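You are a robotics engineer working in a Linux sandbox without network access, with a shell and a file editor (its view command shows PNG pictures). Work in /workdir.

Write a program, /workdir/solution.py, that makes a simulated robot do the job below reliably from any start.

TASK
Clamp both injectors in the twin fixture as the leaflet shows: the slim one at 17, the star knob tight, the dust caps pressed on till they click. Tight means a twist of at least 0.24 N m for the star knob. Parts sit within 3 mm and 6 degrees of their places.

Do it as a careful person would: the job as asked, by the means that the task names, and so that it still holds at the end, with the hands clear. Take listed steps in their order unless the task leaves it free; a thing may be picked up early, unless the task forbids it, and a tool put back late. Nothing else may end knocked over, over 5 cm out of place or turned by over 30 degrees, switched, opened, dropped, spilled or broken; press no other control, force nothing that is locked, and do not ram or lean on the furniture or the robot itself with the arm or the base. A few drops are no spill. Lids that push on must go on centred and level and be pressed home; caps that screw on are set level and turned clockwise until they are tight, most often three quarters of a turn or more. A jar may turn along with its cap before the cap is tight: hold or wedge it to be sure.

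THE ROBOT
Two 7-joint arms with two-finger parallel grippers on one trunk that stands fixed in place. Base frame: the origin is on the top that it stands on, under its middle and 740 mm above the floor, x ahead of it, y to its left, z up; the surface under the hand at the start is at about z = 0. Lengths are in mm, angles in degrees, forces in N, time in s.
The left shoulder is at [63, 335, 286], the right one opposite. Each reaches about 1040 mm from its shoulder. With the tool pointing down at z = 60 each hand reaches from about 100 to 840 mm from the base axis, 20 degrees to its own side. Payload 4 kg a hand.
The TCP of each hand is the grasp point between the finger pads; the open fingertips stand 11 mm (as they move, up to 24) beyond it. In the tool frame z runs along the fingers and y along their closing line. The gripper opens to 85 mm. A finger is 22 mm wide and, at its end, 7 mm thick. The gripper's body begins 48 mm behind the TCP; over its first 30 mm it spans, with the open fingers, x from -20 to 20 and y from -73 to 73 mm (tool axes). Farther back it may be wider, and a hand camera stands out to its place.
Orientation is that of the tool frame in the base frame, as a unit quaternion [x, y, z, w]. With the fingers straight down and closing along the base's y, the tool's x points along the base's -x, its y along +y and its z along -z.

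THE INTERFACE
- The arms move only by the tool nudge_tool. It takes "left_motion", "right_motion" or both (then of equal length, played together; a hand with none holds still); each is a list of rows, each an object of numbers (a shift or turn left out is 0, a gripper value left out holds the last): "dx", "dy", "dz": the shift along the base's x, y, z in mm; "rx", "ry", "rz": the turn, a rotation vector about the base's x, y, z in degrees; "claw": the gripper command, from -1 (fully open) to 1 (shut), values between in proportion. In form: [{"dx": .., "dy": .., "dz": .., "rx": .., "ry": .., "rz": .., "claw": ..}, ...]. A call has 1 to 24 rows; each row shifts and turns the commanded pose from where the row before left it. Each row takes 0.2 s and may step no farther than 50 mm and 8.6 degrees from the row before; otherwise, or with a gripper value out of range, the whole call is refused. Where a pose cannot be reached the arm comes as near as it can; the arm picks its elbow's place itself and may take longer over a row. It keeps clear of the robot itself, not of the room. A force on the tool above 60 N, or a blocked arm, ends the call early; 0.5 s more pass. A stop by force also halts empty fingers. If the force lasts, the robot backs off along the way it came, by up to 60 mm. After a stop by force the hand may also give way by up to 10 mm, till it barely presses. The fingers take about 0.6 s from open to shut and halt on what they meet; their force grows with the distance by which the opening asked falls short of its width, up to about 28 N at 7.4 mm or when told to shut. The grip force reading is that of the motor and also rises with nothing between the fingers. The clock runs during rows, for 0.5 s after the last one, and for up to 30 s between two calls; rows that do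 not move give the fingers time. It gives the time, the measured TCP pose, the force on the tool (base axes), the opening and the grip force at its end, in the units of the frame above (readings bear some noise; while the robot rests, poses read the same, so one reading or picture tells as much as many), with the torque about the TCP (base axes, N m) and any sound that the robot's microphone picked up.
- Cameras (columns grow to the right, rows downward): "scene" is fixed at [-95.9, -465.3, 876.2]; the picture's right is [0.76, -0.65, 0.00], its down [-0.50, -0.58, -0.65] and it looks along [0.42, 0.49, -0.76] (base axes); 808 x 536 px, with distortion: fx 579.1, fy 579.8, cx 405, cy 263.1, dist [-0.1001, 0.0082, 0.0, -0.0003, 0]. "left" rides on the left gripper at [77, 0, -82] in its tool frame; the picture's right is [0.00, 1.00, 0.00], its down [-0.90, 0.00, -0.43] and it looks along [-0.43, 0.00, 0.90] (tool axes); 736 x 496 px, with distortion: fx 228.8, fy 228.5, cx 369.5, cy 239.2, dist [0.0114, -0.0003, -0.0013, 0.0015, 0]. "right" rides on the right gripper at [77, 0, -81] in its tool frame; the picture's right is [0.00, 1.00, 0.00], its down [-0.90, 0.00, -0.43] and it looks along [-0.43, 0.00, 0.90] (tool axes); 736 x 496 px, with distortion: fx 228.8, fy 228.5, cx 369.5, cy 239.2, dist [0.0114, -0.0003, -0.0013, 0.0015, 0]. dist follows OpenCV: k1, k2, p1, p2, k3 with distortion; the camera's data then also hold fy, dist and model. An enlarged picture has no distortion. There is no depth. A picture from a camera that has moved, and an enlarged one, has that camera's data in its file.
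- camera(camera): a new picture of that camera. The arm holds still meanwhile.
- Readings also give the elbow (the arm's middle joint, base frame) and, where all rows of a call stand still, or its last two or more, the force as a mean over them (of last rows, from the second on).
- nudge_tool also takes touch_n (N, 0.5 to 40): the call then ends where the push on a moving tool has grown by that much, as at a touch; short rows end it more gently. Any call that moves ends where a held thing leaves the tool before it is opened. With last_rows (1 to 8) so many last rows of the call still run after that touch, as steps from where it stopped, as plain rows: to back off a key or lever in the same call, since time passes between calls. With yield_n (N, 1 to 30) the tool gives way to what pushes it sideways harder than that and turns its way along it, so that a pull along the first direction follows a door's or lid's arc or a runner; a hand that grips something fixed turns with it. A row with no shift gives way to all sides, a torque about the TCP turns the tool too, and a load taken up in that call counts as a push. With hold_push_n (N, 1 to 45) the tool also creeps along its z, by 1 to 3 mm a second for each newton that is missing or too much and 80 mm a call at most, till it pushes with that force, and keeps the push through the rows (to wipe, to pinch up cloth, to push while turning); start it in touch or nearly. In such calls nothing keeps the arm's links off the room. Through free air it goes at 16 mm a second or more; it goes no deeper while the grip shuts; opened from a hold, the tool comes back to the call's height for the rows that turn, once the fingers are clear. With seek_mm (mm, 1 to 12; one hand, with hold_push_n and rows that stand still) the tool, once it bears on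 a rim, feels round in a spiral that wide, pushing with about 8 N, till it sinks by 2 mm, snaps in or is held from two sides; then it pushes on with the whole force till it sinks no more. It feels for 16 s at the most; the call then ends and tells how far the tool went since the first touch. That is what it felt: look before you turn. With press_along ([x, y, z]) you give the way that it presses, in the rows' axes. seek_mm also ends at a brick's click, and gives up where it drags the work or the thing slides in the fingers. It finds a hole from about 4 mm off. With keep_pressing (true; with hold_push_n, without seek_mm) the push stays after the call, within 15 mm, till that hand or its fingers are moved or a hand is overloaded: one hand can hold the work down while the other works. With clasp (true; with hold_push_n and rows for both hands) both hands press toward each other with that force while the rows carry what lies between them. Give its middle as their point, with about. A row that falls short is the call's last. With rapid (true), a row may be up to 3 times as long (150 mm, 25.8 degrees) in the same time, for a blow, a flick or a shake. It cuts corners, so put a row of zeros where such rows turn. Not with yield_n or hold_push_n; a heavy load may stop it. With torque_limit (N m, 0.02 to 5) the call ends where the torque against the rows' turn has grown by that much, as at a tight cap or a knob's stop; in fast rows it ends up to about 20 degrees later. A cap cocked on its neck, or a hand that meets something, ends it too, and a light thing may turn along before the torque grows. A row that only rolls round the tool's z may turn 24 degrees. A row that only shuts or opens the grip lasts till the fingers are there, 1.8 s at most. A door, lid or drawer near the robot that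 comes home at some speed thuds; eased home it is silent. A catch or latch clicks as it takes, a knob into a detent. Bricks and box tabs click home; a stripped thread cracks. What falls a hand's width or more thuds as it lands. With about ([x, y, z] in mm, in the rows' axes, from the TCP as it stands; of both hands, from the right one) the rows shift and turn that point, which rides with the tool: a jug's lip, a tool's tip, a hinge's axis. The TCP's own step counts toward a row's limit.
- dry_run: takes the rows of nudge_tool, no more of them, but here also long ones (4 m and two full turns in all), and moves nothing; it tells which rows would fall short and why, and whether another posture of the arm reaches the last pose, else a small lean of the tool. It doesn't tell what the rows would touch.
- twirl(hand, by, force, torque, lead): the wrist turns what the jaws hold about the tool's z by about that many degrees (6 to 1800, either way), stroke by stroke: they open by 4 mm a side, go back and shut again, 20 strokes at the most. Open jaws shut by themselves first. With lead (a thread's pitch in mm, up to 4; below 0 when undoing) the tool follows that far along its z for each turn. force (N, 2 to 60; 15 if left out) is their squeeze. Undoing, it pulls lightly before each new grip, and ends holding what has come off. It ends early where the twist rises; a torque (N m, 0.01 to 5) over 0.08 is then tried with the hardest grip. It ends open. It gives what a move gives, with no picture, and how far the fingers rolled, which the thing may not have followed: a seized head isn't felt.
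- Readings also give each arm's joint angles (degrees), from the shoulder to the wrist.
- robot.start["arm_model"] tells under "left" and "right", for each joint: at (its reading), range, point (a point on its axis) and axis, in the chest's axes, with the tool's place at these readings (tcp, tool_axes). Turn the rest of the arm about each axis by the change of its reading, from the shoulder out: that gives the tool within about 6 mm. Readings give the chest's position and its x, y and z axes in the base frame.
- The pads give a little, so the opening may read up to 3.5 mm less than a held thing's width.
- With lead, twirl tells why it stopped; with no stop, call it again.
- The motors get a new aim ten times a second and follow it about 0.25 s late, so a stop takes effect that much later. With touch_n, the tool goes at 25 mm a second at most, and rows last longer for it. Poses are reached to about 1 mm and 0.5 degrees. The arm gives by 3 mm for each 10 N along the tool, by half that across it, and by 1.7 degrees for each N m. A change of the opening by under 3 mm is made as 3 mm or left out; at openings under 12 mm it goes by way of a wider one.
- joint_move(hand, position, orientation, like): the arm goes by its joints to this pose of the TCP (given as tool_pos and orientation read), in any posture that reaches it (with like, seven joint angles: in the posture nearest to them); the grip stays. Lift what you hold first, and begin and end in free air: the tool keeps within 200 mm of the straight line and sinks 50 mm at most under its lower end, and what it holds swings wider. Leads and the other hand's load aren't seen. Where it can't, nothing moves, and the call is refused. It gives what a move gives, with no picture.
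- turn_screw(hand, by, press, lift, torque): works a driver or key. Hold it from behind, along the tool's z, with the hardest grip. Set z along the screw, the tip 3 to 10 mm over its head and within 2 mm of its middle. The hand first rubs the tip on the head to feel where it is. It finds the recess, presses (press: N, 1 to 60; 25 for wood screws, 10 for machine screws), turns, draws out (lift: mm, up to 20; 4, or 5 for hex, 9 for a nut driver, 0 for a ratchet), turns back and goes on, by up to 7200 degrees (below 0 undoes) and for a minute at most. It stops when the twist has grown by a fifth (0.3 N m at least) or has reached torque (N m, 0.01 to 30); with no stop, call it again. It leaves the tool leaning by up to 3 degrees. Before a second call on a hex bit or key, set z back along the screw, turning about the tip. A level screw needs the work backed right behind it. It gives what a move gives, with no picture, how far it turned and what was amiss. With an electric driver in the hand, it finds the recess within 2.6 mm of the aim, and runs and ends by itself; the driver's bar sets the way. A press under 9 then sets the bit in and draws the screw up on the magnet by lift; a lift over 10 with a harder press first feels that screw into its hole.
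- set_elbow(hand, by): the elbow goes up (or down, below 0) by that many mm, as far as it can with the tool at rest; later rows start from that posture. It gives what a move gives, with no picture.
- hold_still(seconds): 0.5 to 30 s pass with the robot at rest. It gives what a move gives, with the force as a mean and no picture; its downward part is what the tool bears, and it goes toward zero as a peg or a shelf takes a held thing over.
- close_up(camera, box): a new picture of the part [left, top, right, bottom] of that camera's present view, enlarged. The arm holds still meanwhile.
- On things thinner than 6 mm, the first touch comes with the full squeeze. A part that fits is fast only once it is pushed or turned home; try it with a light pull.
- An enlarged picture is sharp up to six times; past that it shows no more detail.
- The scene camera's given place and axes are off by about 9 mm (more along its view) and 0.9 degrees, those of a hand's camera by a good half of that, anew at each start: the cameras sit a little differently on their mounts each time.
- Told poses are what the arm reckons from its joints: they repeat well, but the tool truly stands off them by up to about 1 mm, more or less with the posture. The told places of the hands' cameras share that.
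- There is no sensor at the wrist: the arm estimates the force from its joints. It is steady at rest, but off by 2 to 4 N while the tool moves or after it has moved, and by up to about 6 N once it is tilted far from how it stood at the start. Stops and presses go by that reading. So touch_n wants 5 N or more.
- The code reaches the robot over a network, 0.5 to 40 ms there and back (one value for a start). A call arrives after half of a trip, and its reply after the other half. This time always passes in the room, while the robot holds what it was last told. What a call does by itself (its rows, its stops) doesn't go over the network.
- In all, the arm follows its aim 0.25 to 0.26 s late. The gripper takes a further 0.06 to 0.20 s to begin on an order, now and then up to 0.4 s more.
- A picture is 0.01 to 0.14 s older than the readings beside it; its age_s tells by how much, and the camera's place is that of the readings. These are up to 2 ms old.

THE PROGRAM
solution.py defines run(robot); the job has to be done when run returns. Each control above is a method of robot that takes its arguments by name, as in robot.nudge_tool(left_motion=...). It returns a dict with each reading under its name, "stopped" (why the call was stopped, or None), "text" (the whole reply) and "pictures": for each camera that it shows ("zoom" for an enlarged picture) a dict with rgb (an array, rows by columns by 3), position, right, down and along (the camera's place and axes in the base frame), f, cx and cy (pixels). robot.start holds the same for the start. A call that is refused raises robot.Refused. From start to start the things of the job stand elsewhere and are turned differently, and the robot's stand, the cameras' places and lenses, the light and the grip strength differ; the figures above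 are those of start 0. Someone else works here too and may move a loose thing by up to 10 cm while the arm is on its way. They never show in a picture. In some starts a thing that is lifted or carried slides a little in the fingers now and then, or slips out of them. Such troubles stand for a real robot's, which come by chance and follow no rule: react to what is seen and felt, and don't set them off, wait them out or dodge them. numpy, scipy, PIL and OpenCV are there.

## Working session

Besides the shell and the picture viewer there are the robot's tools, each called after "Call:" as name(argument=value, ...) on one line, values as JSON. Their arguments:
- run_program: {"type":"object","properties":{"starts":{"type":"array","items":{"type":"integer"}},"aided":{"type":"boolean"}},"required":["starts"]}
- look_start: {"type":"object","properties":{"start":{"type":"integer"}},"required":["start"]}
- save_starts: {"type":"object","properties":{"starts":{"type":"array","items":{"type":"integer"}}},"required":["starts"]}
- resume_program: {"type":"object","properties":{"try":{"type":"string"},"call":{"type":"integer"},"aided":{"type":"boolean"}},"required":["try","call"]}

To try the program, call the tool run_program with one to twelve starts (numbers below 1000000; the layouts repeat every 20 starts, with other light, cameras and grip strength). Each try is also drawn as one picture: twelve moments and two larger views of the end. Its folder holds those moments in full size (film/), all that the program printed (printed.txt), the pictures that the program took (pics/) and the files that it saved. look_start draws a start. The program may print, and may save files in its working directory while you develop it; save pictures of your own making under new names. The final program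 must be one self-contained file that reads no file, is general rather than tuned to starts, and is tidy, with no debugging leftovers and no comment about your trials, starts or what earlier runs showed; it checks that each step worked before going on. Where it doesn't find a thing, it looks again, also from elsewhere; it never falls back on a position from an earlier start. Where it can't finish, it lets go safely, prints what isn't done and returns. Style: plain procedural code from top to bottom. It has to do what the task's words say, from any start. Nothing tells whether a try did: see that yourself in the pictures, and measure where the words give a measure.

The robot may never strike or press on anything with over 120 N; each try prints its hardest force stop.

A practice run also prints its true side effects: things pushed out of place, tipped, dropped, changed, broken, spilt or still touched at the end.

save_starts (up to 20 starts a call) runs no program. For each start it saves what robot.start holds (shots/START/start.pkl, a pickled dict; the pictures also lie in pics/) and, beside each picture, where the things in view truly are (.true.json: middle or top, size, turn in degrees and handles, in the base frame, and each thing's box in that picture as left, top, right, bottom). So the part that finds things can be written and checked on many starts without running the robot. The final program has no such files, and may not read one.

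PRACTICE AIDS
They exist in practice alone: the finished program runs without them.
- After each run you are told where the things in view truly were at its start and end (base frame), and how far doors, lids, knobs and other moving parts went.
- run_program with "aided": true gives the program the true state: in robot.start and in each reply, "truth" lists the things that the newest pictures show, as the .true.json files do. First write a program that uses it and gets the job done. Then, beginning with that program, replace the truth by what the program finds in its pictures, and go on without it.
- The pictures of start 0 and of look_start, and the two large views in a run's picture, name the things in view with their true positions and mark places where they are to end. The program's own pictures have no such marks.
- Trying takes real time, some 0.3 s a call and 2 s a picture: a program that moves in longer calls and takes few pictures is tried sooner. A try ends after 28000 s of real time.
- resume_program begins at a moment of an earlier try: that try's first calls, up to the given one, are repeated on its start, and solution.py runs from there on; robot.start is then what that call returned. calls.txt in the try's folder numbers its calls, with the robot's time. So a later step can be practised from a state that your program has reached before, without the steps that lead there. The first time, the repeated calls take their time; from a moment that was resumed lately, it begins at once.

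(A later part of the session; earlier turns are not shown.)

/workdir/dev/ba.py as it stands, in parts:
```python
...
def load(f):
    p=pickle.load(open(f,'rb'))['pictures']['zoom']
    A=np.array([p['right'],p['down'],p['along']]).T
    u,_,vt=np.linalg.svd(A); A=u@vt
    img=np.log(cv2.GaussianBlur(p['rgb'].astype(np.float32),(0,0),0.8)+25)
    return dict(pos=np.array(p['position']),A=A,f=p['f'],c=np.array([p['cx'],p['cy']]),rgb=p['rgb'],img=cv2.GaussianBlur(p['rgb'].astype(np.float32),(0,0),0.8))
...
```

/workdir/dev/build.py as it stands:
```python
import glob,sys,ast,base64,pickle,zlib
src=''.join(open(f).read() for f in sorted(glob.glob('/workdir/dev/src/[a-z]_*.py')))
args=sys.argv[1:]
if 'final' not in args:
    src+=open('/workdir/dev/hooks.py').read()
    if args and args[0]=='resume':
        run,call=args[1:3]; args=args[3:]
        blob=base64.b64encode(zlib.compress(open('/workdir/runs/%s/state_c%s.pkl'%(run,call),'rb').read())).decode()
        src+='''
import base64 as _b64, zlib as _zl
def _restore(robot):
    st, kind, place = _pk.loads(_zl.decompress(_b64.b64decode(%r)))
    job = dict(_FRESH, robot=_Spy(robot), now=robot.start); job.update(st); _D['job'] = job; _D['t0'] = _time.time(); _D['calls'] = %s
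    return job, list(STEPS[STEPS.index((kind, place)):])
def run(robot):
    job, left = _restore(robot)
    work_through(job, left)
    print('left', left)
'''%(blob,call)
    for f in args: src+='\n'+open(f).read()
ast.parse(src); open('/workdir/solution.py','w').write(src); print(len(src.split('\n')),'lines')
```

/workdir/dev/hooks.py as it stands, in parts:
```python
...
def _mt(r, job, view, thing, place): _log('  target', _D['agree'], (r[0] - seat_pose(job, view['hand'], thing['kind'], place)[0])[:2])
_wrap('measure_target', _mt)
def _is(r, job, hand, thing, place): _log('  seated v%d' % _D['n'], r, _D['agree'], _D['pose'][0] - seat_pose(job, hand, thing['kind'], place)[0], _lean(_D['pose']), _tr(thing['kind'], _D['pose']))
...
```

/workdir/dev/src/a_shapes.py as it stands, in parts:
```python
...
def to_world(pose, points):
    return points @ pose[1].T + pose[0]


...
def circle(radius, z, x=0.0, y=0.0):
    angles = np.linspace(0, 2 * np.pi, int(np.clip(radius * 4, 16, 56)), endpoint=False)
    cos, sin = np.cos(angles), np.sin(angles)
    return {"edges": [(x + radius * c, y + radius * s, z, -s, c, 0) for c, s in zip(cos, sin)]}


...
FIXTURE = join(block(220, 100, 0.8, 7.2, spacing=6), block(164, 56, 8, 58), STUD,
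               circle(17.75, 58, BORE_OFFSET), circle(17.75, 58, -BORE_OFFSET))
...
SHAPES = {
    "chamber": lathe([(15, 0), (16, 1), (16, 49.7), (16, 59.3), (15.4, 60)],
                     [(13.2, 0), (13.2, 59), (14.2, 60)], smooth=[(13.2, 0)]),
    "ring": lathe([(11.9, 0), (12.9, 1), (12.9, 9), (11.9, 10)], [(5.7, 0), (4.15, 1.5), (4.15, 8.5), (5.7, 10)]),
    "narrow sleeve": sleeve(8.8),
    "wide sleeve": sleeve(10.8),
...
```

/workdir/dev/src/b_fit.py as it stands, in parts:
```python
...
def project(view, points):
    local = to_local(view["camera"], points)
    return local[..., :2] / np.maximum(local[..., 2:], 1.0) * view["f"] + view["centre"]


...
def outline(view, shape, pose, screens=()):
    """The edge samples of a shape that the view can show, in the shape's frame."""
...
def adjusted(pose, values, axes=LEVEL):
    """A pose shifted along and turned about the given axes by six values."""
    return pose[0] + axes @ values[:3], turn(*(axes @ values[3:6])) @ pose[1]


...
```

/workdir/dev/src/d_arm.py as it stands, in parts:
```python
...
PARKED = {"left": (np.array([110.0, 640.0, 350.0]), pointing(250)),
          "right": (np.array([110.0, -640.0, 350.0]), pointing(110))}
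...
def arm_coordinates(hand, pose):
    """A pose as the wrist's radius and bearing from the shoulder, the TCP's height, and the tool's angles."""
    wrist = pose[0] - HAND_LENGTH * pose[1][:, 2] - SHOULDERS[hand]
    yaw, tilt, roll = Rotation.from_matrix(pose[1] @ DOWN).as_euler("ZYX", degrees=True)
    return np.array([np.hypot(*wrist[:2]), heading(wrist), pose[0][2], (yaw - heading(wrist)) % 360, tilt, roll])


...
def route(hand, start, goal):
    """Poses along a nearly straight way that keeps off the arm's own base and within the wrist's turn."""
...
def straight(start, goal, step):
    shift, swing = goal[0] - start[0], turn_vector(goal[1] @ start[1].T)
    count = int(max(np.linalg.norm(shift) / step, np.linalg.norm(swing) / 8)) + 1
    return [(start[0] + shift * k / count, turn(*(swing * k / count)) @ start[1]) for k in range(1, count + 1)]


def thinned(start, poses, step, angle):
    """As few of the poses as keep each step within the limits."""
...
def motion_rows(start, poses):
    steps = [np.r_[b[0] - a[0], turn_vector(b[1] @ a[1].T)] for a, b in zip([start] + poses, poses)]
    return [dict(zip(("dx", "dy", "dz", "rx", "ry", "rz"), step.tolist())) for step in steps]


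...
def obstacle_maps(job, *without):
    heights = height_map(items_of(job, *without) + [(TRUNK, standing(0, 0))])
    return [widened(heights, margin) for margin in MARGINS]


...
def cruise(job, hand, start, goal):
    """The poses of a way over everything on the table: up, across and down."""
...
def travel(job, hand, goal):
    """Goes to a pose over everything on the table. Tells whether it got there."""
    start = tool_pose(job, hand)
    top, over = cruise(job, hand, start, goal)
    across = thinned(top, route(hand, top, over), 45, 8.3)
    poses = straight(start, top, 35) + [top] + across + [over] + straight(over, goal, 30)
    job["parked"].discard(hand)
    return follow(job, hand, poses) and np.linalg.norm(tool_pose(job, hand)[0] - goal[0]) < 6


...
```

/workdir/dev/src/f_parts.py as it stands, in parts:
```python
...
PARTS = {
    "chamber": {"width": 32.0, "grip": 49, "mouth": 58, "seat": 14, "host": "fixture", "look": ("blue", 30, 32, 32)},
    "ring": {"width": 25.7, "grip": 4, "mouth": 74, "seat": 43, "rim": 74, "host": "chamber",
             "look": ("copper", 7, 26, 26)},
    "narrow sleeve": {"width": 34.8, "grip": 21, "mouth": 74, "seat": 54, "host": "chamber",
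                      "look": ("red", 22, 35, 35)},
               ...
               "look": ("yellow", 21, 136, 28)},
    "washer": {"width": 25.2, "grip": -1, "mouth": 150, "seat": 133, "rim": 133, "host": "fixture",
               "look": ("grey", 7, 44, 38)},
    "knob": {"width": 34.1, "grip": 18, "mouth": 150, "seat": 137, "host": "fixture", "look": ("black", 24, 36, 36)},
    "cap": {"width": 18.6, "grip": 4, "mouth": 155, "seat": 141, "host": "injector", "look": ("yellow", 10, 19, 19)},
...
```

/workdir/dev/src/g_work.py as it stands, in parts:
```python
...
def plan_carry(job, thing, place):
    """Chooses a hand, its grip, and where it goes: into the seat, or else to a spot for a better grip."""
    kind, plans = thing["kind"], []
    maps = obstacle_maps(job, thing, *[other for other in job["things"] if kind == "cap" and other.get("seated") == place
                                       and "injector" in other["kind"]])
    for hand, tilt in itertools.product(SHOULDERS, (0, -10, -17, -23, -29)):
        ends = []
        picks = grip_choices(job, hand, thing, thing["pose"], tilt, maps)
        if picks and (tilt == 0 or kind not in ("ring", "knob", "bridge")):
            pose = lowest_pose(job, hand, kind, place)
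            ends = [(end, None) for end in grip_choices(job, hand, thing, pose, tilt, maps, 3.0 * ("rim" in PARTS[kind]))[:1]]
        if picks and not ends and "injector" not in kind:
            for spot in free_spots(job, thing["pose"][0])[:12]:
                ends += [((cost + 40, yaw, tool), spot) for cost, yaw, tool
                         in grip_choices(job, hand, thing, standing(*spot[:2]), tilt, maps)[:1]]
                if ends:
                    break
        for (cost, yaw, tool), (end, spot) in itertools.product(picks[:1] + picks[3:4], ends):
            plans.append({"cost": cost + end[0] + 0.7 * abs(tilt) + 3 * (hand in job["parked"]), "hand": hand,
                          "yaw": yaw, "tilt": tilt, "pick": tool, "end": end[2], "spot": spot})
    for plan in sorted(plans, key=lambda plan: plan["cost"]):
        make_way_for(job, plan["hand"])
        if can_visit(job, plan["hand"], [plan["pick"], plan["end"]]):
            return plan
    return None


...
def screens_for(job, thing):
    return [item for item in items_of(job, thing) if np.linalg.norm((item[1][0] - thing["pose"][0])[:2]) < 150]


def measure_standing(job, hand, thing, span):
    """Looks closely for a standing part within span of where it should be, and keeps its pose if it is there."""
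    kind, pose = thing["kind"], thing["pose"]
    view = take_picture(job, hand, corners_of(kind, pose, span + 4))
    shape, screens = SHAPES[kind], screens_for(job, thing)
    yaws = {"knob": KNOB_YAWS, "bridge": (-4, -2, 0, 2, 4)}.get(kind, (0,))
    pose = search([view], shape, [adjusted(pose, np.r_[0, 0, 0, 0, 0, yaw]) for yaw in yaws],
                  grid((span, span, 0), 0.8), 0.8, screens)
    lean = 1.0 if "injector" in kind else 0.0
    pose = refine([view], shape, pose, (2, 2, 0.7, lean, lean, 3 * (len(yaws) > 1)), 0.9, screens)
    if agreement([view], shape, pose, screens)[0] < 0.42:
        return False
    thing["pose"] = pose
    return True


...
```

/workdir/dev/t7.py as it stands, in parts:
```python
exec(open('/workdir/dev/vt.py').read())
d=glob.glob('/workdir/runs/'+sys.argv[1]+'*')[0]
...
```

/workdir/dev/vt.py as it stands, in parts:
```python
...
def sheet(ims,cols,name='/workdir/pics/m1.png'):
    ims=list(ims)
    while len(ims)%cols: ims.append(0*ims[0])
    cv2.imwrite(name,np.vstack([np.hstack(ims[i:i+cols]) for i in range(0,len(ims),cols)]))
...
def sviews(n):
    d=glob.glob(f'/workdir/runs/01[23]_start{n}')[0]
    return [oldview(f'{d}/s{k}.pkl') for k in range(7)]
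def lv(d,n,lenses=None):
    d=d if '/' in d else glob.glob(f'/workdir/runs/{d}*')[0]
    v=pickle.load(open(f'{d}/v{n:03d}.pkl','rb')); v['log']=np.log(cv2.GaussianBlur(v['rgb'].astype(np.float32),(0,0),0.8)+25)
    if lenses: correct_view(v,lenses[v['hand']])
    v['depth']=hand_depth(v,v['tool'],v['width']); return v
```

```bash
cd /workdir; for s in 40 41 42; do echo == $s; grep -v -e calib -e bearings runs/015_start$s/log.txt | cut -c1-260; done
```

```text
== 40
 111.6 c49 spot [1, 2, 3, 4, 5, 12, 13, 14, 15] missing [] [('fixture', [334, 46]), ('leaflet', [528, 42]), ('rest', [462, -222]), ('bridge', [462, -222]), ('ring', [417, 150]), ('narrow sleeve', [171, -94]), ('chamber', [438, -51]), ('ring', [201, 388]), ('ca
 111.6 c49 STEP chamber 52.0 real 106
 111.6 c50  plan ('right', 'cost', 25, 'pick', [470, 36, 72, 124, 0, 0], 'end', [508, 57, 85, 202, 0, 0], None)
 127.4 c53   standing v22 chamber True (0.89, 318) [437.07 -52.48  -0.24] Terr [-0.9 -0.5 -0.2] tilt 0 vs tool [-0.63  1.74]
 131.3 c56   standing v23 chamber True (0.88, 316) [437.2  -52.86   0.18] Terr [-0.8 -0.9  0.2] tilt 0 vs tool [0.54 0.3 ]
 136.6 c61  pick True w 31.6 22.3 [30, 37, -9, 99, 8, 44, -63]
 142.7 c64   held v24 True (0.9, 305) slid [ 0.46 -0.47  4.87] rot [0.03 0.21 0.  ] Terr [0.2 0.3 0.2] tilt 0 w 31.2
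 142.7 c64   target (0.75, 236) [-0.01 -0.44]
 147.1 c69   <nudge_tool glide ["stopped in row 19 (right hand): the force on the tool changed by as much as was asked; the commanded pose now lies on the row's line, as far along as the tool got"]
 151.4 c69   push {'touch_n': 7.0} False foot 13.8 xy [0.24 0.4 ] F [-1.2, 0.5, 0.0] w 31.2
 153.7 c72   seated v25 True (0.93, 259) [-0.12 -0.57  0.5 ] 0.2 Terr [-0.5 -0.  -0.3] tilt 0
 153.7 c72 STEP chamber -52.0 real 137
 153.7 c73  plan ('right', 'cost', 21, 'pick', [543, 45, 72, 55, 0, 0], 'end', [424, 50, 85, 220, 0, 0], None)
 161.6 c77   standing v26 chamber True (0.87, 318) [445.7   49.42  -0.54] Terr [-0.3  0.4 -0.5] tilt 0 vs tool [0.99 1.2 ]
 165.5 c80   standing v27 chamber True (0.89, 318) [445.73  49.29  -0.2 ] Terr [-0.3  0.3 -0.2] tilt 0 vs tool [ 0.13 -0.11]
 168.0 c82  pick True w 32.0 23.4 [49, 44, 8, 84, -7, 52, -120]
 176.7 c85   held v28 True (0.89, 315) slid [ 0.92  0.13 -0.08] rot [ 0.29  0.07 -0.  ] Terr [ 0.2  0.4 -0. ] tilt 0 w 32.0
 176.7 c85   target (0.83, 165) [ 0.82 -0.17]
 182.3 c91   <nudge_tool glide ["stopped in row 19 (right hand): the force on the tool changed by as much as was asked; the commanded pose now lies on the row's line, as far along as the tool got"]
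 186.7 c91   push {'touch_n': 7.0} False foot 14.1 xy [0.28 0.25] F [0.2, 0.5, 0.0] w 32.0
 188.9 c94   seated v29 True (0.95, 256) [ 0.54 -0.45  0.59] 0.2 Terr [-0.6  0.1 -0.2] tilt 0
 188.9 c94 STEP ring 52.0 real 166
 200.0 c98  plan ('left', 'cost', 25, 'pick', [400, -27, 28, 207, 0, 0], 'end', [360, -40, 97, 130, 0, 0], None)
 206.8 c101   standing v30 ring True (0.81, 174) [415.17 148.8   -0.06] Terr [-0.8  0.8 -0.1] tilt 0 vs tool [-0.86  0.52]
 210.9 c104   standing v31 ring True (0.92, 172) [415.35 148.65   0.11] Terr [-0.6  0.7  0.1] tilt 0 vs tool [-0.19  0.15]
 213.3 c106  pick True w 25.6 22.8 [18, 37, -14, 115, 17, 30, -44]
 217.8 c108   held v32 True (0.88, 163) slid [ 0.41  0.34 -0.57] rot [0.01 0.56 0.  ] Terr [-0.5 -0.1  0.5] tilt 1 w 25.6
 217.8 c108   target (0.82, 199) [-0.04  0.1 ]
 221.5 c112   <nudge_tool glide ["stopped in row 5 (left hand): the force on the tool changed by as much as was asked; the commanded pose now lies on the row's line, as far along as the tool got"]
 223.0 c112   push {'touch_n': 7.0} False foot 71.1 xy [ 0.15 -0.89] F [0.7, -1.3, 1.6] w 25.6
 225.3 c115   seated v33 False (0.0, 0) [-1. -1. -6.] 0.0 Terr [-1.6 -0.3 -6.5] tilt 0
 225.3 c115 STEP FAILED ring 52.0
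== 41
 110.4 c49 spot [1, 2, 3, 4, 5, 12, 13, 14, 15] missing [] [('fixture', [335, 145]), ('leaflet', [534, 153]), ('rest', [469, -55]), ('bridge', [469, -55]), ('ring', [411, 238]), ('narrow sleeve', [211, 254]), ('cap', [335, -112]), ('cap', [225, -117]), ('chamb
 110.4 c49 STEP chamber 52.0 real 105
 110.4 c50  plan ('right', 'cost', 23, 'pick', [582, 43, 72, 57, 0, 0], 'end', [596, 62, 85, 208, 0, 0], None)
 124.8 c53   standing v22 chamber True (0.84, 318) [482.23  71.54  -0.21] Terr [ 1.2  0.5 -0.2] tilt 0 vs tool [-2.07  0.9 ]
 128.9 c56   standing v23 chamber True (0.82, 318) [481.68  71.56  -0.24] Terr [ 0.7  0.6 -0.2] tilt 0 vs tool [ 1.09 -0.22]
 132.1 c59  pick True w 31.6 34.0 [54, 50, 21, 74, -18, 60, -111]
 140.7 c62   held v24 True (0.84, 302) slid [ 0.1   0.47 -0.37] rot [0.21 0.04 0.  ] Terr [ 0.8  1.5 -0.3] tilt 1 w 31.6
 140.7 c62   target (0.64, 209) [-0.06 -0.97]
 150.3 c68   push {'touch_n': 7.0} True foot 14.1 xy [0.24 0.09] F [1.8, 0.5, 5.4] w 31.6
 153.5 c71   seated v25 True (0.94, 256) [ 0.13 -0.01  0.77] 0.1 Terr [ 1.   1.3 -0.4] tilt 0
 153.5 c71 STEP chamber -52.0 real 139
 153.5 c72   REFUSED nudge_tool row 4 steps farther than a row can; nothing moved
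== 42
 108.4 c49 spot [1, 2, 3, 4, 5, 12, 13, 14, 15] missing [] [('fixture', [285, 95]), ('leaflet', [483, 93]), ('rest', [384, -114]), ('bridge', [384, -114]), ('ring', [423, 124]), ('narrow sleeve', [199, -57]), ('ring', [153, 175]), ('cap', [240, -199]), ('perch
 108.4 c49 STEP chamber 52.0 real 107
 130.2 c53  plan ('left', 'cost', 21, 'pick', [334, 29, 72, 61, 0, 0], 'end', [290, -39, 85, 129, 0, 0], None)
 137.6 c57   standing v22 chamber True (0.88, 318) [352.97 488.04  -0.31] Terr [-1.  -1.  -0.3] tilt 0 vs tool [2.33 0.75]
 141.5 c60   standing v23 chamber True (0.88, 318) [352.99 488.66  -0.61] Terr [-1.  -0.3 -0.6] tilt 0 vs tool [-0.76  1.22]
 144.8 c63  pick True w 32.0 41.9 [-23, 25, 7, 125, -6, 31, 125]
 148.9 c65   held v24 True (0.82, 306) slid [ 0.07  0.93 -0.56] rot [ 0.44  0.35 -0.  ] Terr [-0.5  0.5 -0.1] tilt 1 w 32.0
 148.9 c65   target (0.84, 182) [-0.89  0.27]
 154.4 c71   <nudge_tool glide ["stopped in row 18 (left hand): the force on the tool changed by as much as was asked; the commanded pose now lies on the row's line, as far along as the tool got"]
 158.5 c71   push {'touch_n': 7.0} False foot 13.9 xy [ 0.23 -0.67] F [-0.3, 2.4, 1.9] w 32.0
 160.8 c74   seated v25 True (0.85, 216) [-0.47 -0.97  1.04] 0.3 Terr [ 0.  -0.7  0.3] tilt 0
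 160.8 c74 STEP chamber -52.0 real 141
 160.8 c75  plan ('left', 'cost', 32, 'pick', [264, 72, 71, 188, -23, 0], 'end', [409, -69, 84, 119, -23, 0], None)
 170.0 c79   standing v26 chamber True (0.9, 320) [120.86 454.27  -0.75] Terr [ 0.9 -0.7 -0.8] tilt 0 vs tool [45.01  1.2 ]
 173.8 c82   standing v27 chamber True (0.85, 288) [120.05 453.27  -0.34] Terr [ 0.1 -1.7 -0.3] tilt 0 vs tool [22.08 -0.56]
 179.3 c87  pick True w 31.7 41.3 [-45, 26, 35, 140, -21, 44, 19]
 187.8 c90   held v28 False (0.37, 293) slid [-2.32  0.94  7.23] rot [-0.12 -8.07  0.01] Terr [ 3.8 -1.6 -1. ] tilt 11 w 32.4
 187.8 c90 STEP FAILED chamber -52.0
```

```bash
cd /workdir && cat dev/vt.py && cat > dev/vf.py <<'E'
# usage: vf.py RUN n1 n2 ...  -> overlays of the logged fits on those views
exec(open('/workdir/dev/vt.py').read())
d=glob.glob('/workdir/runs/'+sys.argv[1]+'*')[0]
fits=pickle.load(open(d+'/fits.pkl','rb')); ims=[]
for n in map(int,sys.argv[2:]):
    v=lv(d,n); F=[f for f in fits if f[0]==n]
    im=v['rgb'].copy()
    for f in F:
        e=outline(v,SHAPES[f[2]],f[3],[(SHAPES[a],b) for a,b in f[5] if a])
        if len(e):
            for p in project(v,to_world(f[3],e[:,:3])): cv2.circle(im,(int(p[0]*16),int(p[1]*16)),14,(0,255,0) if f[1]!='measure_target' else (255,0,255),-1,cv2.LINE_AA,4)
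    cv2.putText(im,'v%d %s'%(n,[(f[2],f[4][0]) for f in F]),(4,16),0,.5,(255,0,0),1)
    ims.append(im)
sheet(ims,min(2,len(ims)))
E
python3 dev/vf.py 015_start42 27 28
```

```text
import sys,pickle,glob,time
src=''.join(open(f).read() for f in sorted(glob.glob('/workdir/dev/src/[a-z]_*.py')))
exec(compile(src,'core','exec'))
np.set_printoptions(precision=2,suppress=True,linewidth=200)
def oldview(f,X=None,fs=0):
    q=pickle.load(open(f,'rb')); p=q['pictures']['zoom']; h=q['hand']; r=q['r']
    A=np.array([p['right'],p['down'],p['along']]).T; u,_,vt=np.linalg.svd(A); A=u@vt
    cam=(np.array(p['position']),A)
    if X is not None: cam=compose(cam,(np.array(X[:3]),turn(*X[3:])))
    v=dict(rgb=p['rgb'],log=np.log(cv2.GaussianBlur(p['rgb'].astype(np.float32),(0,0),0.8)+25),camera=cam,f=p['f']*(1+fs),centre=np.array([p['cx'],p['cy']]),fields={},
       tool=(np.array(r[h+'_tool_pos']),Rot_(r[h+'_orientation'])),r=r,side=h)
    v['depth']=hand_depth(v,v['tool'],r[h+'_width']); return v
def Rot_(q): return Rotation.from_quat(q).as_matrix()
def overlay(view,items,screens=(),crop=None,zoom=1,text=''):
    im=(255*(view['rgb']/255)**.75).astype(np.uint8)[:,:,::-1].copy()
    if zoom!=1: im=cv2.resize(im,None,fx=zoom,fy=zoom,interpolation=cv2.INTER_CUBIC)
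    for k,(shape,pose) in enumerate(items):
        e=outline(view,shape,pose,screens)
        if not len(e): continue
        for u in (project(view,to_world(pose,e[:,:3]))+.5)*zoom-.5: cv2.circle(im,(int(u[0]*16),int(u[1]*16)),16,[(0,255,0),(255,0,255),(255,255,0)][k%3],-1,cv2.LINE_AA,4)
    if crop is not None:
        u=project(view,np.array(crop[0],float))*zoom; s=crop[1]*scale_at(view,np.array(crop[0],float))*zoom
        im=cv2.warpAffine(im,np.array([[1,0,s-u[0]],[0,1,s-u[1]]],float)*(crop[2]/2/s),(crop[2],crop[2]),flags=cv2.INTER_AREA)
    im=np.ascontiguousarray(im[::-1,::-1]); cv2.putText(im,text,(4,16),0,.5,(255,0,255),1,cv2.LINE_AA)
    return im
def sheet(ims,cols,name='/workdir/pics/m1.png'):
    ims=list(ims)
    while len(ims)%cols: ims.append(0*ims[0])
    cv2.imwrite(name,np.vstack([np.hstack(ims[i:i+cols]) for i in range(0,len(ims),cols)]))
XL=[2.8,-1.07,-5.29,-0.07,-0.13,-0.35]
NAME={'spray chamber':'chamber','nozzle seat ring':'ring','narrow clamping sleeve':'narrow sleeve','wide clamping sleeve':'wide sleeve','slim injector':'slim injector','thick injector':'thick injector','clamp bridge':'bridge','clamp washer':'washer','inlet dust cap':'cap','star knob':'knob'}
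def truth(n):
    import json
    out=[]
    for f in glob.glob(f'/workdir/shots/{n%20}/pics/*.true.json'):
        for t in json.load(open(f))['things']:
            if not any(o['name']==t['name'] and o['centre']==t['centre'] for o in out): out.append(t)
    return out
def sviews(n):
    d=glob.glob(f'/workdir/runs/01[23]_start{n}')[0]
    return [oldview(f'{d}/s{k}.pkl') for k in range(7)]
def lv(d,n,lenses=None):
    d=d if '/' in d else glob.glob(f'/workdir/runs/{d}*')[0]
    v=pickle.load(open(f'{d}/v{n:03d}.pkl','rb')); v['log']=np.log(cv2.GaussianBlur(v['rgb'].astype(np.float32),(0,0),0.8)+25)
    if lenses: correct_view(v,lenses[v['hand']])
    v['depth']=hand_depth(v,v['tool'],v['width']); return v
```

View /workdir/pics/m1.png

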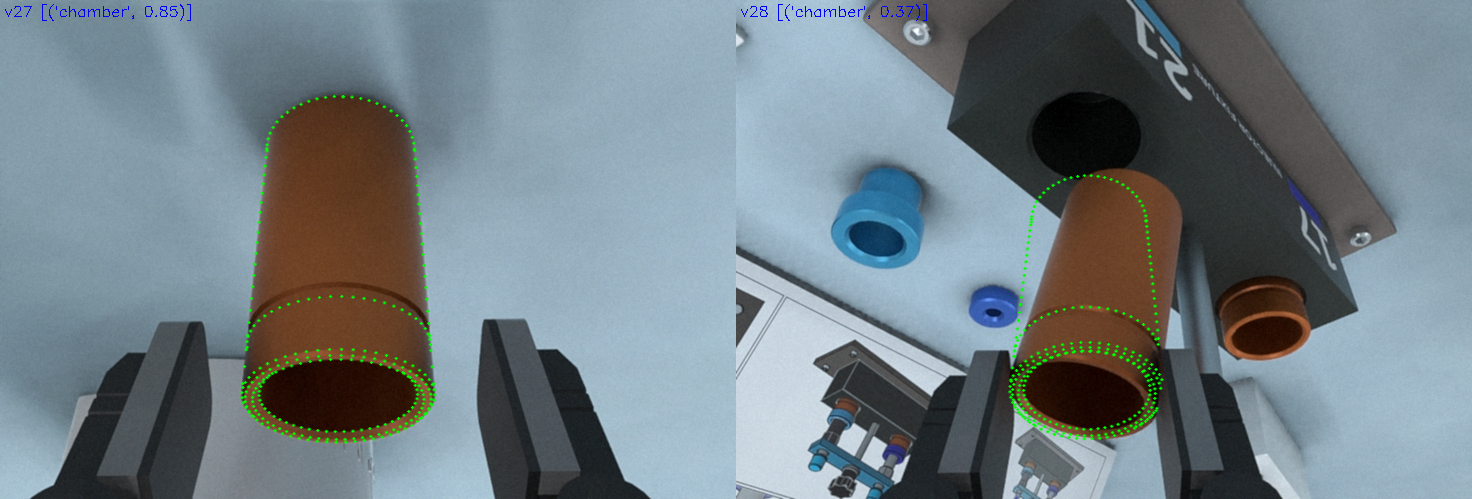

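```bash
cd /workdir && sed -i "s/im=v\['rgb'\].copy()/im=v['rgb'][:,:,::-1].copy()/" dev/vf.py && cat > /tmp/t.py <<'E'
exec(open('/workdir/dev/vt.py').read())
st,k,p=pickle.load(open('/workdir/runs/015_start41/state_c71.pkl','rb'))
v=lv('/workdir/runs/015_start41',25); start=v['tool']
job=dict(st,now={'right_width':42})
top,over=cruise(job,'right',start,PARKED['right'])
r=route('right',top,over); print(arm_coordinates('right',top),arm_coordinates('right',over))
poses=straight(start, top, 35) + [top] + thinned(top,r,45,8.3)
for row in motion_rows(start,poses)[:8]: print({k:round(x,1) for k,x in row.items()})
print([p[0] for p in r[:3]],top[0])
E
python3 /tmp/t.py
```

```text
[590.83  62.45 172.26 207.56   0.41   0.41] [314.01 -80.84 350.   190.84   0.     0.  ]
{'dx': 0.0, 'dy': 0.0, 'dz': 20.0, 'rx': 0.0, 'ry': 0.0, 'rz': 0.0}
{'dx': 0.0, 'dy': 0.0, 'dz': 20.0, 'rx': 0.0, 'ry': 0.0, 'rz': 0.0}
{'dx': 0.0, 'dy': 0.0, 'dz': 0.0, 'rx': 0.0, 'ry': 0.0, 'rz': 0.0}
{'dx': -19.2, 'dy': -72.1, 'dz': 2.2, 'rx': -0.0, 'ry': 0.0, 'rz': -2.0}
{'dx': -15.0, 'dy': -56.4, 'dz': 2.2, 'rx': -0.0, 'ry': 0.0, 'rz': -2.0}
{'dx': -12.1, 'dy': -45.4, 'dz': 2.2, 'rx': -0.0, 'ry': 0.0, 'rz': -2.0}
{'dx': -10.0, 'dy': -37.4, 'dz': 2.2, 'rx': -0.0, 'ry': 0.0, 'rz': -2.0}
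{'dx': -8.4, 'dy': -31.4, 'dz': 2.2, 'rx': -0.0, 'ry': 0.0, 'rz': -2.0}
[array([316.27, 123.94, 174.49]), array([301.24,  67.55, 176.71]), array([289.15,  22.13, 178.93])] [335.5  196.   172.26]
```

```bash
cd /workdir && python3 - <<'E'
p='/workdir/dev/src/d_arm.py'; s=open(p).read()
s=s.replace('''    across = thinned(top, route(hand, top, over), 45, 8.3)
    poses = straight(start, top, 35) + [top] + across + [over] + straight(over, goal, 30)
''','''    corners = [top] + route(hand, top, over)
    across = thinned(top, [pose for a, b in zip(corners, corners[1:]) for pose in straight(a, b, 15)], 45, 8.3)
    poses = straight(start, top, 35) + [top] + across + [over] + straight(over, goal, 30)
''')
open(p,'w').write(s)
p='/workdir/dev/src/f_parts.py'; s=open(p).read()
s=s.replace('''"chamber": {"width": 32.0, "grip": 49, "mouth": 58, "seat": 14, "host": "fixture", "look": ("blue", 30, 32, 32)},''',
'''"chamber": {"width": 32.0, "grip": 38, "mouth": 58, "seat": 14, "rim": 58, "host": "fixture",
                "look": ("blue", 30, 32, 32)},''')
s=s.replace('"grip": 21,','"grip": 14,').replace('"width": 25.2, "grip": -1','"width": 25.2, "grip": -4').replace('"width": 34.1, "grip": 18','"width": 34.1, "grip": 13')
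open(p,'w').write(s)
p='/workdir/dev/src/g_work.py'; s=open(p).read()
s=s.replace('''    maps = obstacle_maps(job, thing, *[other for other in job["things"] if kind == "cap" and other.get("seated") == place
                                       and "injector" in other["kind"]])
''','''    maps = obstacle_maps(job, thing, *[other for other in job["things"] if other.get("seated") == place
                                       and other["kind"].endswith(PARTS[kind]["host"]) and kind != "ring"])
''')
s=s.replace('''    shape, screens = SHAPES[kind], screens_for(job, thing)
    poses = [adjusted(seat''','''    shape = SHAPES[kind]
    screens = [item for item in screens_for(job, thing) if kind != "ring" or item[0] is not FIXTURE]
    poses = [adjusted(seat''')
open(p,'w').write(s)
E
python3 dev/build.py
```

```text
1405 lines
```

Call:
run_program(starts=[40,41,42], aided=true)

```text
start 40: the program ran to its end; ended at 780 s after 367 calls; force stops 0; side effects: none; picture: runs/016_start40/film.png
truly, at the start (base frame, mm): spray chamber middle [438.0, -52.0, 30.0], turned -85.0 degrees; nozzle seat ring middle [200.0, 387.0, 5.0], turned 33.0 degrees; narrow clamping sleeve middle [171.0, -96.0, 16.0], turned 132.0 degrees; slim injector middle [301.0, 367.0, 64.0], turned -80.0 degrees; spray chamber middle [446.0, 49.0, 30.0], turned -136.0 degrees; nozzle seat ring middle [416.0, 148.0, 5.0], turned 167.0 degrees; wide clamping sleeve middle [235.0, -213.0, 16.0], turned -107.0 degrees; thick injector middle [313.0, 300.0, 64.0], turned -80.0 degrees; clamp bridge middle [462.0, -222.0, 18.0], turned -79.0 degrees; clamp washer middle [361.0, -135.0, 14.0], turned -87.0 degrees; inlet dust cap middle [293.0, -279.0, 8.0], turned -136.0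 degrees; inlet dust cap middle [319.0, -210.0, 8.0], turned -126.0 degrees; star knob middle [378.0, -209.0, 15.0], turned 141.0 degrees; clamp rest middle [462.0, -222.0, 7.0], turned -79.0 degrees; washer perch middle [361.0, -135.0, 6.0], turned -87.0 degrees; injector fixture leaflet middle [624.0, 45.0, 133.0], turned -89.0 degrees
truly, at the end (base frame, mm): spray chamber middle [335.0, 97.0, 44.0], turned 68.0 degrees; nozzle seat ring middle [335.0, -7.0, 48.0], turned -93.0 degrees; narrow clamping sleeve middle [335.0, 98.0, 70.0], turned 21.0 degrees; slim injector middle [335.0, 97.0, 95.0], turned -90.0 degrees; spray chamber middle [335.0, -7.0, 44.0], turned -75.0 degrees; nozzle seat ring middle [335.0, 97.0, 48.0], turned 80.0 degrees; wide clamping sleeve middle [335.0, -7.0, 70.0], turned 143.0 degrees; thick injector middle [335.0, -7.0, 95.0], turned -90.0 degrees; clamp bridge middle [335.0, 46.0, 128.0], turned 90.0 degrees; clamp washer middle [335.0, 45.0, 135.0], turned -161.0 degrees; inlet dust cap middle [335.0, -7.0, 149.0], turned -168.0 degrees; inlet dust cap middle [335.0, 98.0, 149.0], turned -166.0 degrees; star knob middle [335.0, 45.0, 152.0], turned 132.0 degrees; washer perch middle [361.0, -135.0, 6.0], turned -87.0 degrees; injector fixture leaflet middle [624.0, 45.0, 133.0], turned -89.0 degrees; clamp rest middle [462.0, -222.0, 7.0], turned -79.0 degrees
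Not done: []

start 41: the program ran to its end; ended at 735 s after 344 calls; force stops 0; side effects: none; picture: runs/016_start41/film.png
truly, at the start (base frame, mm): spray chamber middle [481.0, 71.0, 30.0], turned -99.0 degrees; nozzle seat ring middle [411.0, 239.0, 5.0], turned 33.0 degrees; narrow clamping sleeve middle [210.0, 254.0, 16.0], turned 109.0 degrees; slim injector middle [383.0, 460.0, 64.0], turned -68.0 degrees; spray chamber middle [493.0, 368.0, 30.0], turned 166.0 degrees; nozzle seat ring middle [195.0, 559.0, 5.0], turned -114.0 degrees; wide clamping sleeve middle [216.0, -254.0, 16.0], turned 109.0 degrees; thick injector middle [408.0, 397.0, 64.0], turned -68.0 degrees; clamp bridge middle [468.0, -56.0, 18.0], turned -98.0 degrees; clamp washer middle [394.0, -36.0, 14.0], turned -102.0 degrees; inlet dust cap middle [224.0, -119.0, 8.0], turned 130.0 degrees; inlet dust cap middle [333.0, -113.0, 8.0], turned -114.0 degrees; star knob middle [364.0, -166.0, 15.0], turned -48.0 degrees; injector fixture leaflet middle [628.0, 153.0, 133.0], turned -90.0 degrees; injector rack middle [396.0, 427.0, 26.0], turned -68.0 degrees; washer perch middle [394.0, -36.0, 6.0], turned -102.0 degrees
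truly, at the end (base frame, mm): spray chamber middle [335.0, 197.0, 44.0], turned -169.0 degrees; nozzle seat ring middle [335.0, 197.0, 48.0], turned -63.0 degrees; narrow clamping sleeve middle [335.0, 196.0, 70.0], turned -141.0 degrees; slim injector middle [335.0, 196.0, 95.0], turned -90.0 degrees; spray chamber middle [335.0, 93.0, 44.0], turned 179.0 degrees; nozzle seat ring middle [335.0, 93.0, 48.0], turned -39.0 degrees; wide clamping sleeve middle [335.0, 93.0, 70.0], turned 35.0 degrees; thick injector middle [335.0, 93.0, 95.0], turned -90.0 degrees; clamp bridge middle [335.0, 145.0, 128.0], turned -90.0 degrees; clamp washer middle [335.0, 145.0, 135.0], turned -30.0 degrees; inlet dust cap middle [335.0, 93.0, 149.0], turned -141.0 degrees; inlet dust cap middle [335.0, 196.0, 149.0], turned -25.0 degrees; star knob middle [335.0, 145.0, 152.0], turned -21.0 degrees; washer perch middle [394.0, -36.0, 6.0], turned -102.0 degrees; clamp rest middle [468.0, -56.0, 7.0], turned -98.0 degrees; injector fixture leaflet middle [628.0, 153.0, 133.0], turned -90.0 degrees
Not done: []

start 42: the program ran to its end; ended at 834 s after 395 calls; force stops 0; side effects: none; picture: runs/016_start42/film.png
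truly, at the start (base frame, mm): spray chamber middle [354.0, 489.0, 30.0], turned -60.0 degrees; nozzle seat ring middle [152.0, 174.0, 5.0], turned -79.0 degrees; narrow clamping sleeve middle [199.0, -57.0, 16.0], turned -142.0 degrees; slim injector middle [400.0, 374.0, 64.0], turned -103.0 degrees; nozzle seat ring middle [421.0, 124.0, 5.0], turned -14.0 degrees; wide clamping sleeve middle [396.0, 41.0, 16.0], turned 8.0 degrees; thick injector middle [385.0, 307.0, 64.0], turned -103.0 degrees; clamp bridge middle [385.0, -113.0, 18.0], turned -98.0 degrees; clamp washer middle [277.0, -69.0, 14.0], turned -60.0 degrees; inlet dust cap middle [239.0, -199.0, 8.0], turned -83.0 degrees; inlet dust cap middle [201.0, -234.0, 8.0], turned 104.0 degrees; star knob middle [370.0, -236.0, 15.0], turned 167.0 degrees; injector fixture leaflet middle [579.0, 95.0, 133.0], turned -90.0 degrees; injector rack middle [392.0, 339.0, 26.0], turned -103.0 degrees; clamp rest middle [385.0, -113.0, 7.0], turned -98.0 degrees; washer perch middle [277.0, -69.0, 6.0], turned -60.0 degrees
truly, at the end (base frame, mm): spray chamber middle [285.0, 147.0, 44.0], turned -131.0 degrees; narrow clamping sleeve middle [285.0, 147.0, 70.0], turned 129.0 degrees; slim injector middle [285.0, 147.0, 95.0], turned -90.0 degrees; spray chamber middle [285.0, 43.0, 44.0], turned 122.0 degrees; nozzle seat ring middle [285.0, 146.0, 48.0], turned 48.0 degrees; wide clamping sleeve middle [285.0, 42.0, 70.0], turned 158.0 degrees; thick injector middle [285.0, 42.0, 95.0], turned -130.0 degrees; clamp bridge middle [285.0, 94.0, 128.0], turned -90.0 degrees; clamp washer middle [285.0, 95.0, 135.0], turned 90.0 degrees; inlet dust cap middle [285.0, 146.0, 149.0], turned 7.0 degrees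; inlet dust cap middle [285.0, 42.0, 149.0], turned -166.0 degrees; star knob middle [285.0, 95.0, 152.0], turned 177.0 degrees; washer perch middle [277.0, -69.0, 6.0], turned -60.0 degrees; clamp rest middle [385.0, -113.0, 7.0], turned -98.0 degrees; injector fixture leaflet middle [579.0, 95.0, 133.0], turned -90.0 degrees; injector rack middle [392.0, 339.0, 26.0], turned -103.0 degrees
Not done: []
```

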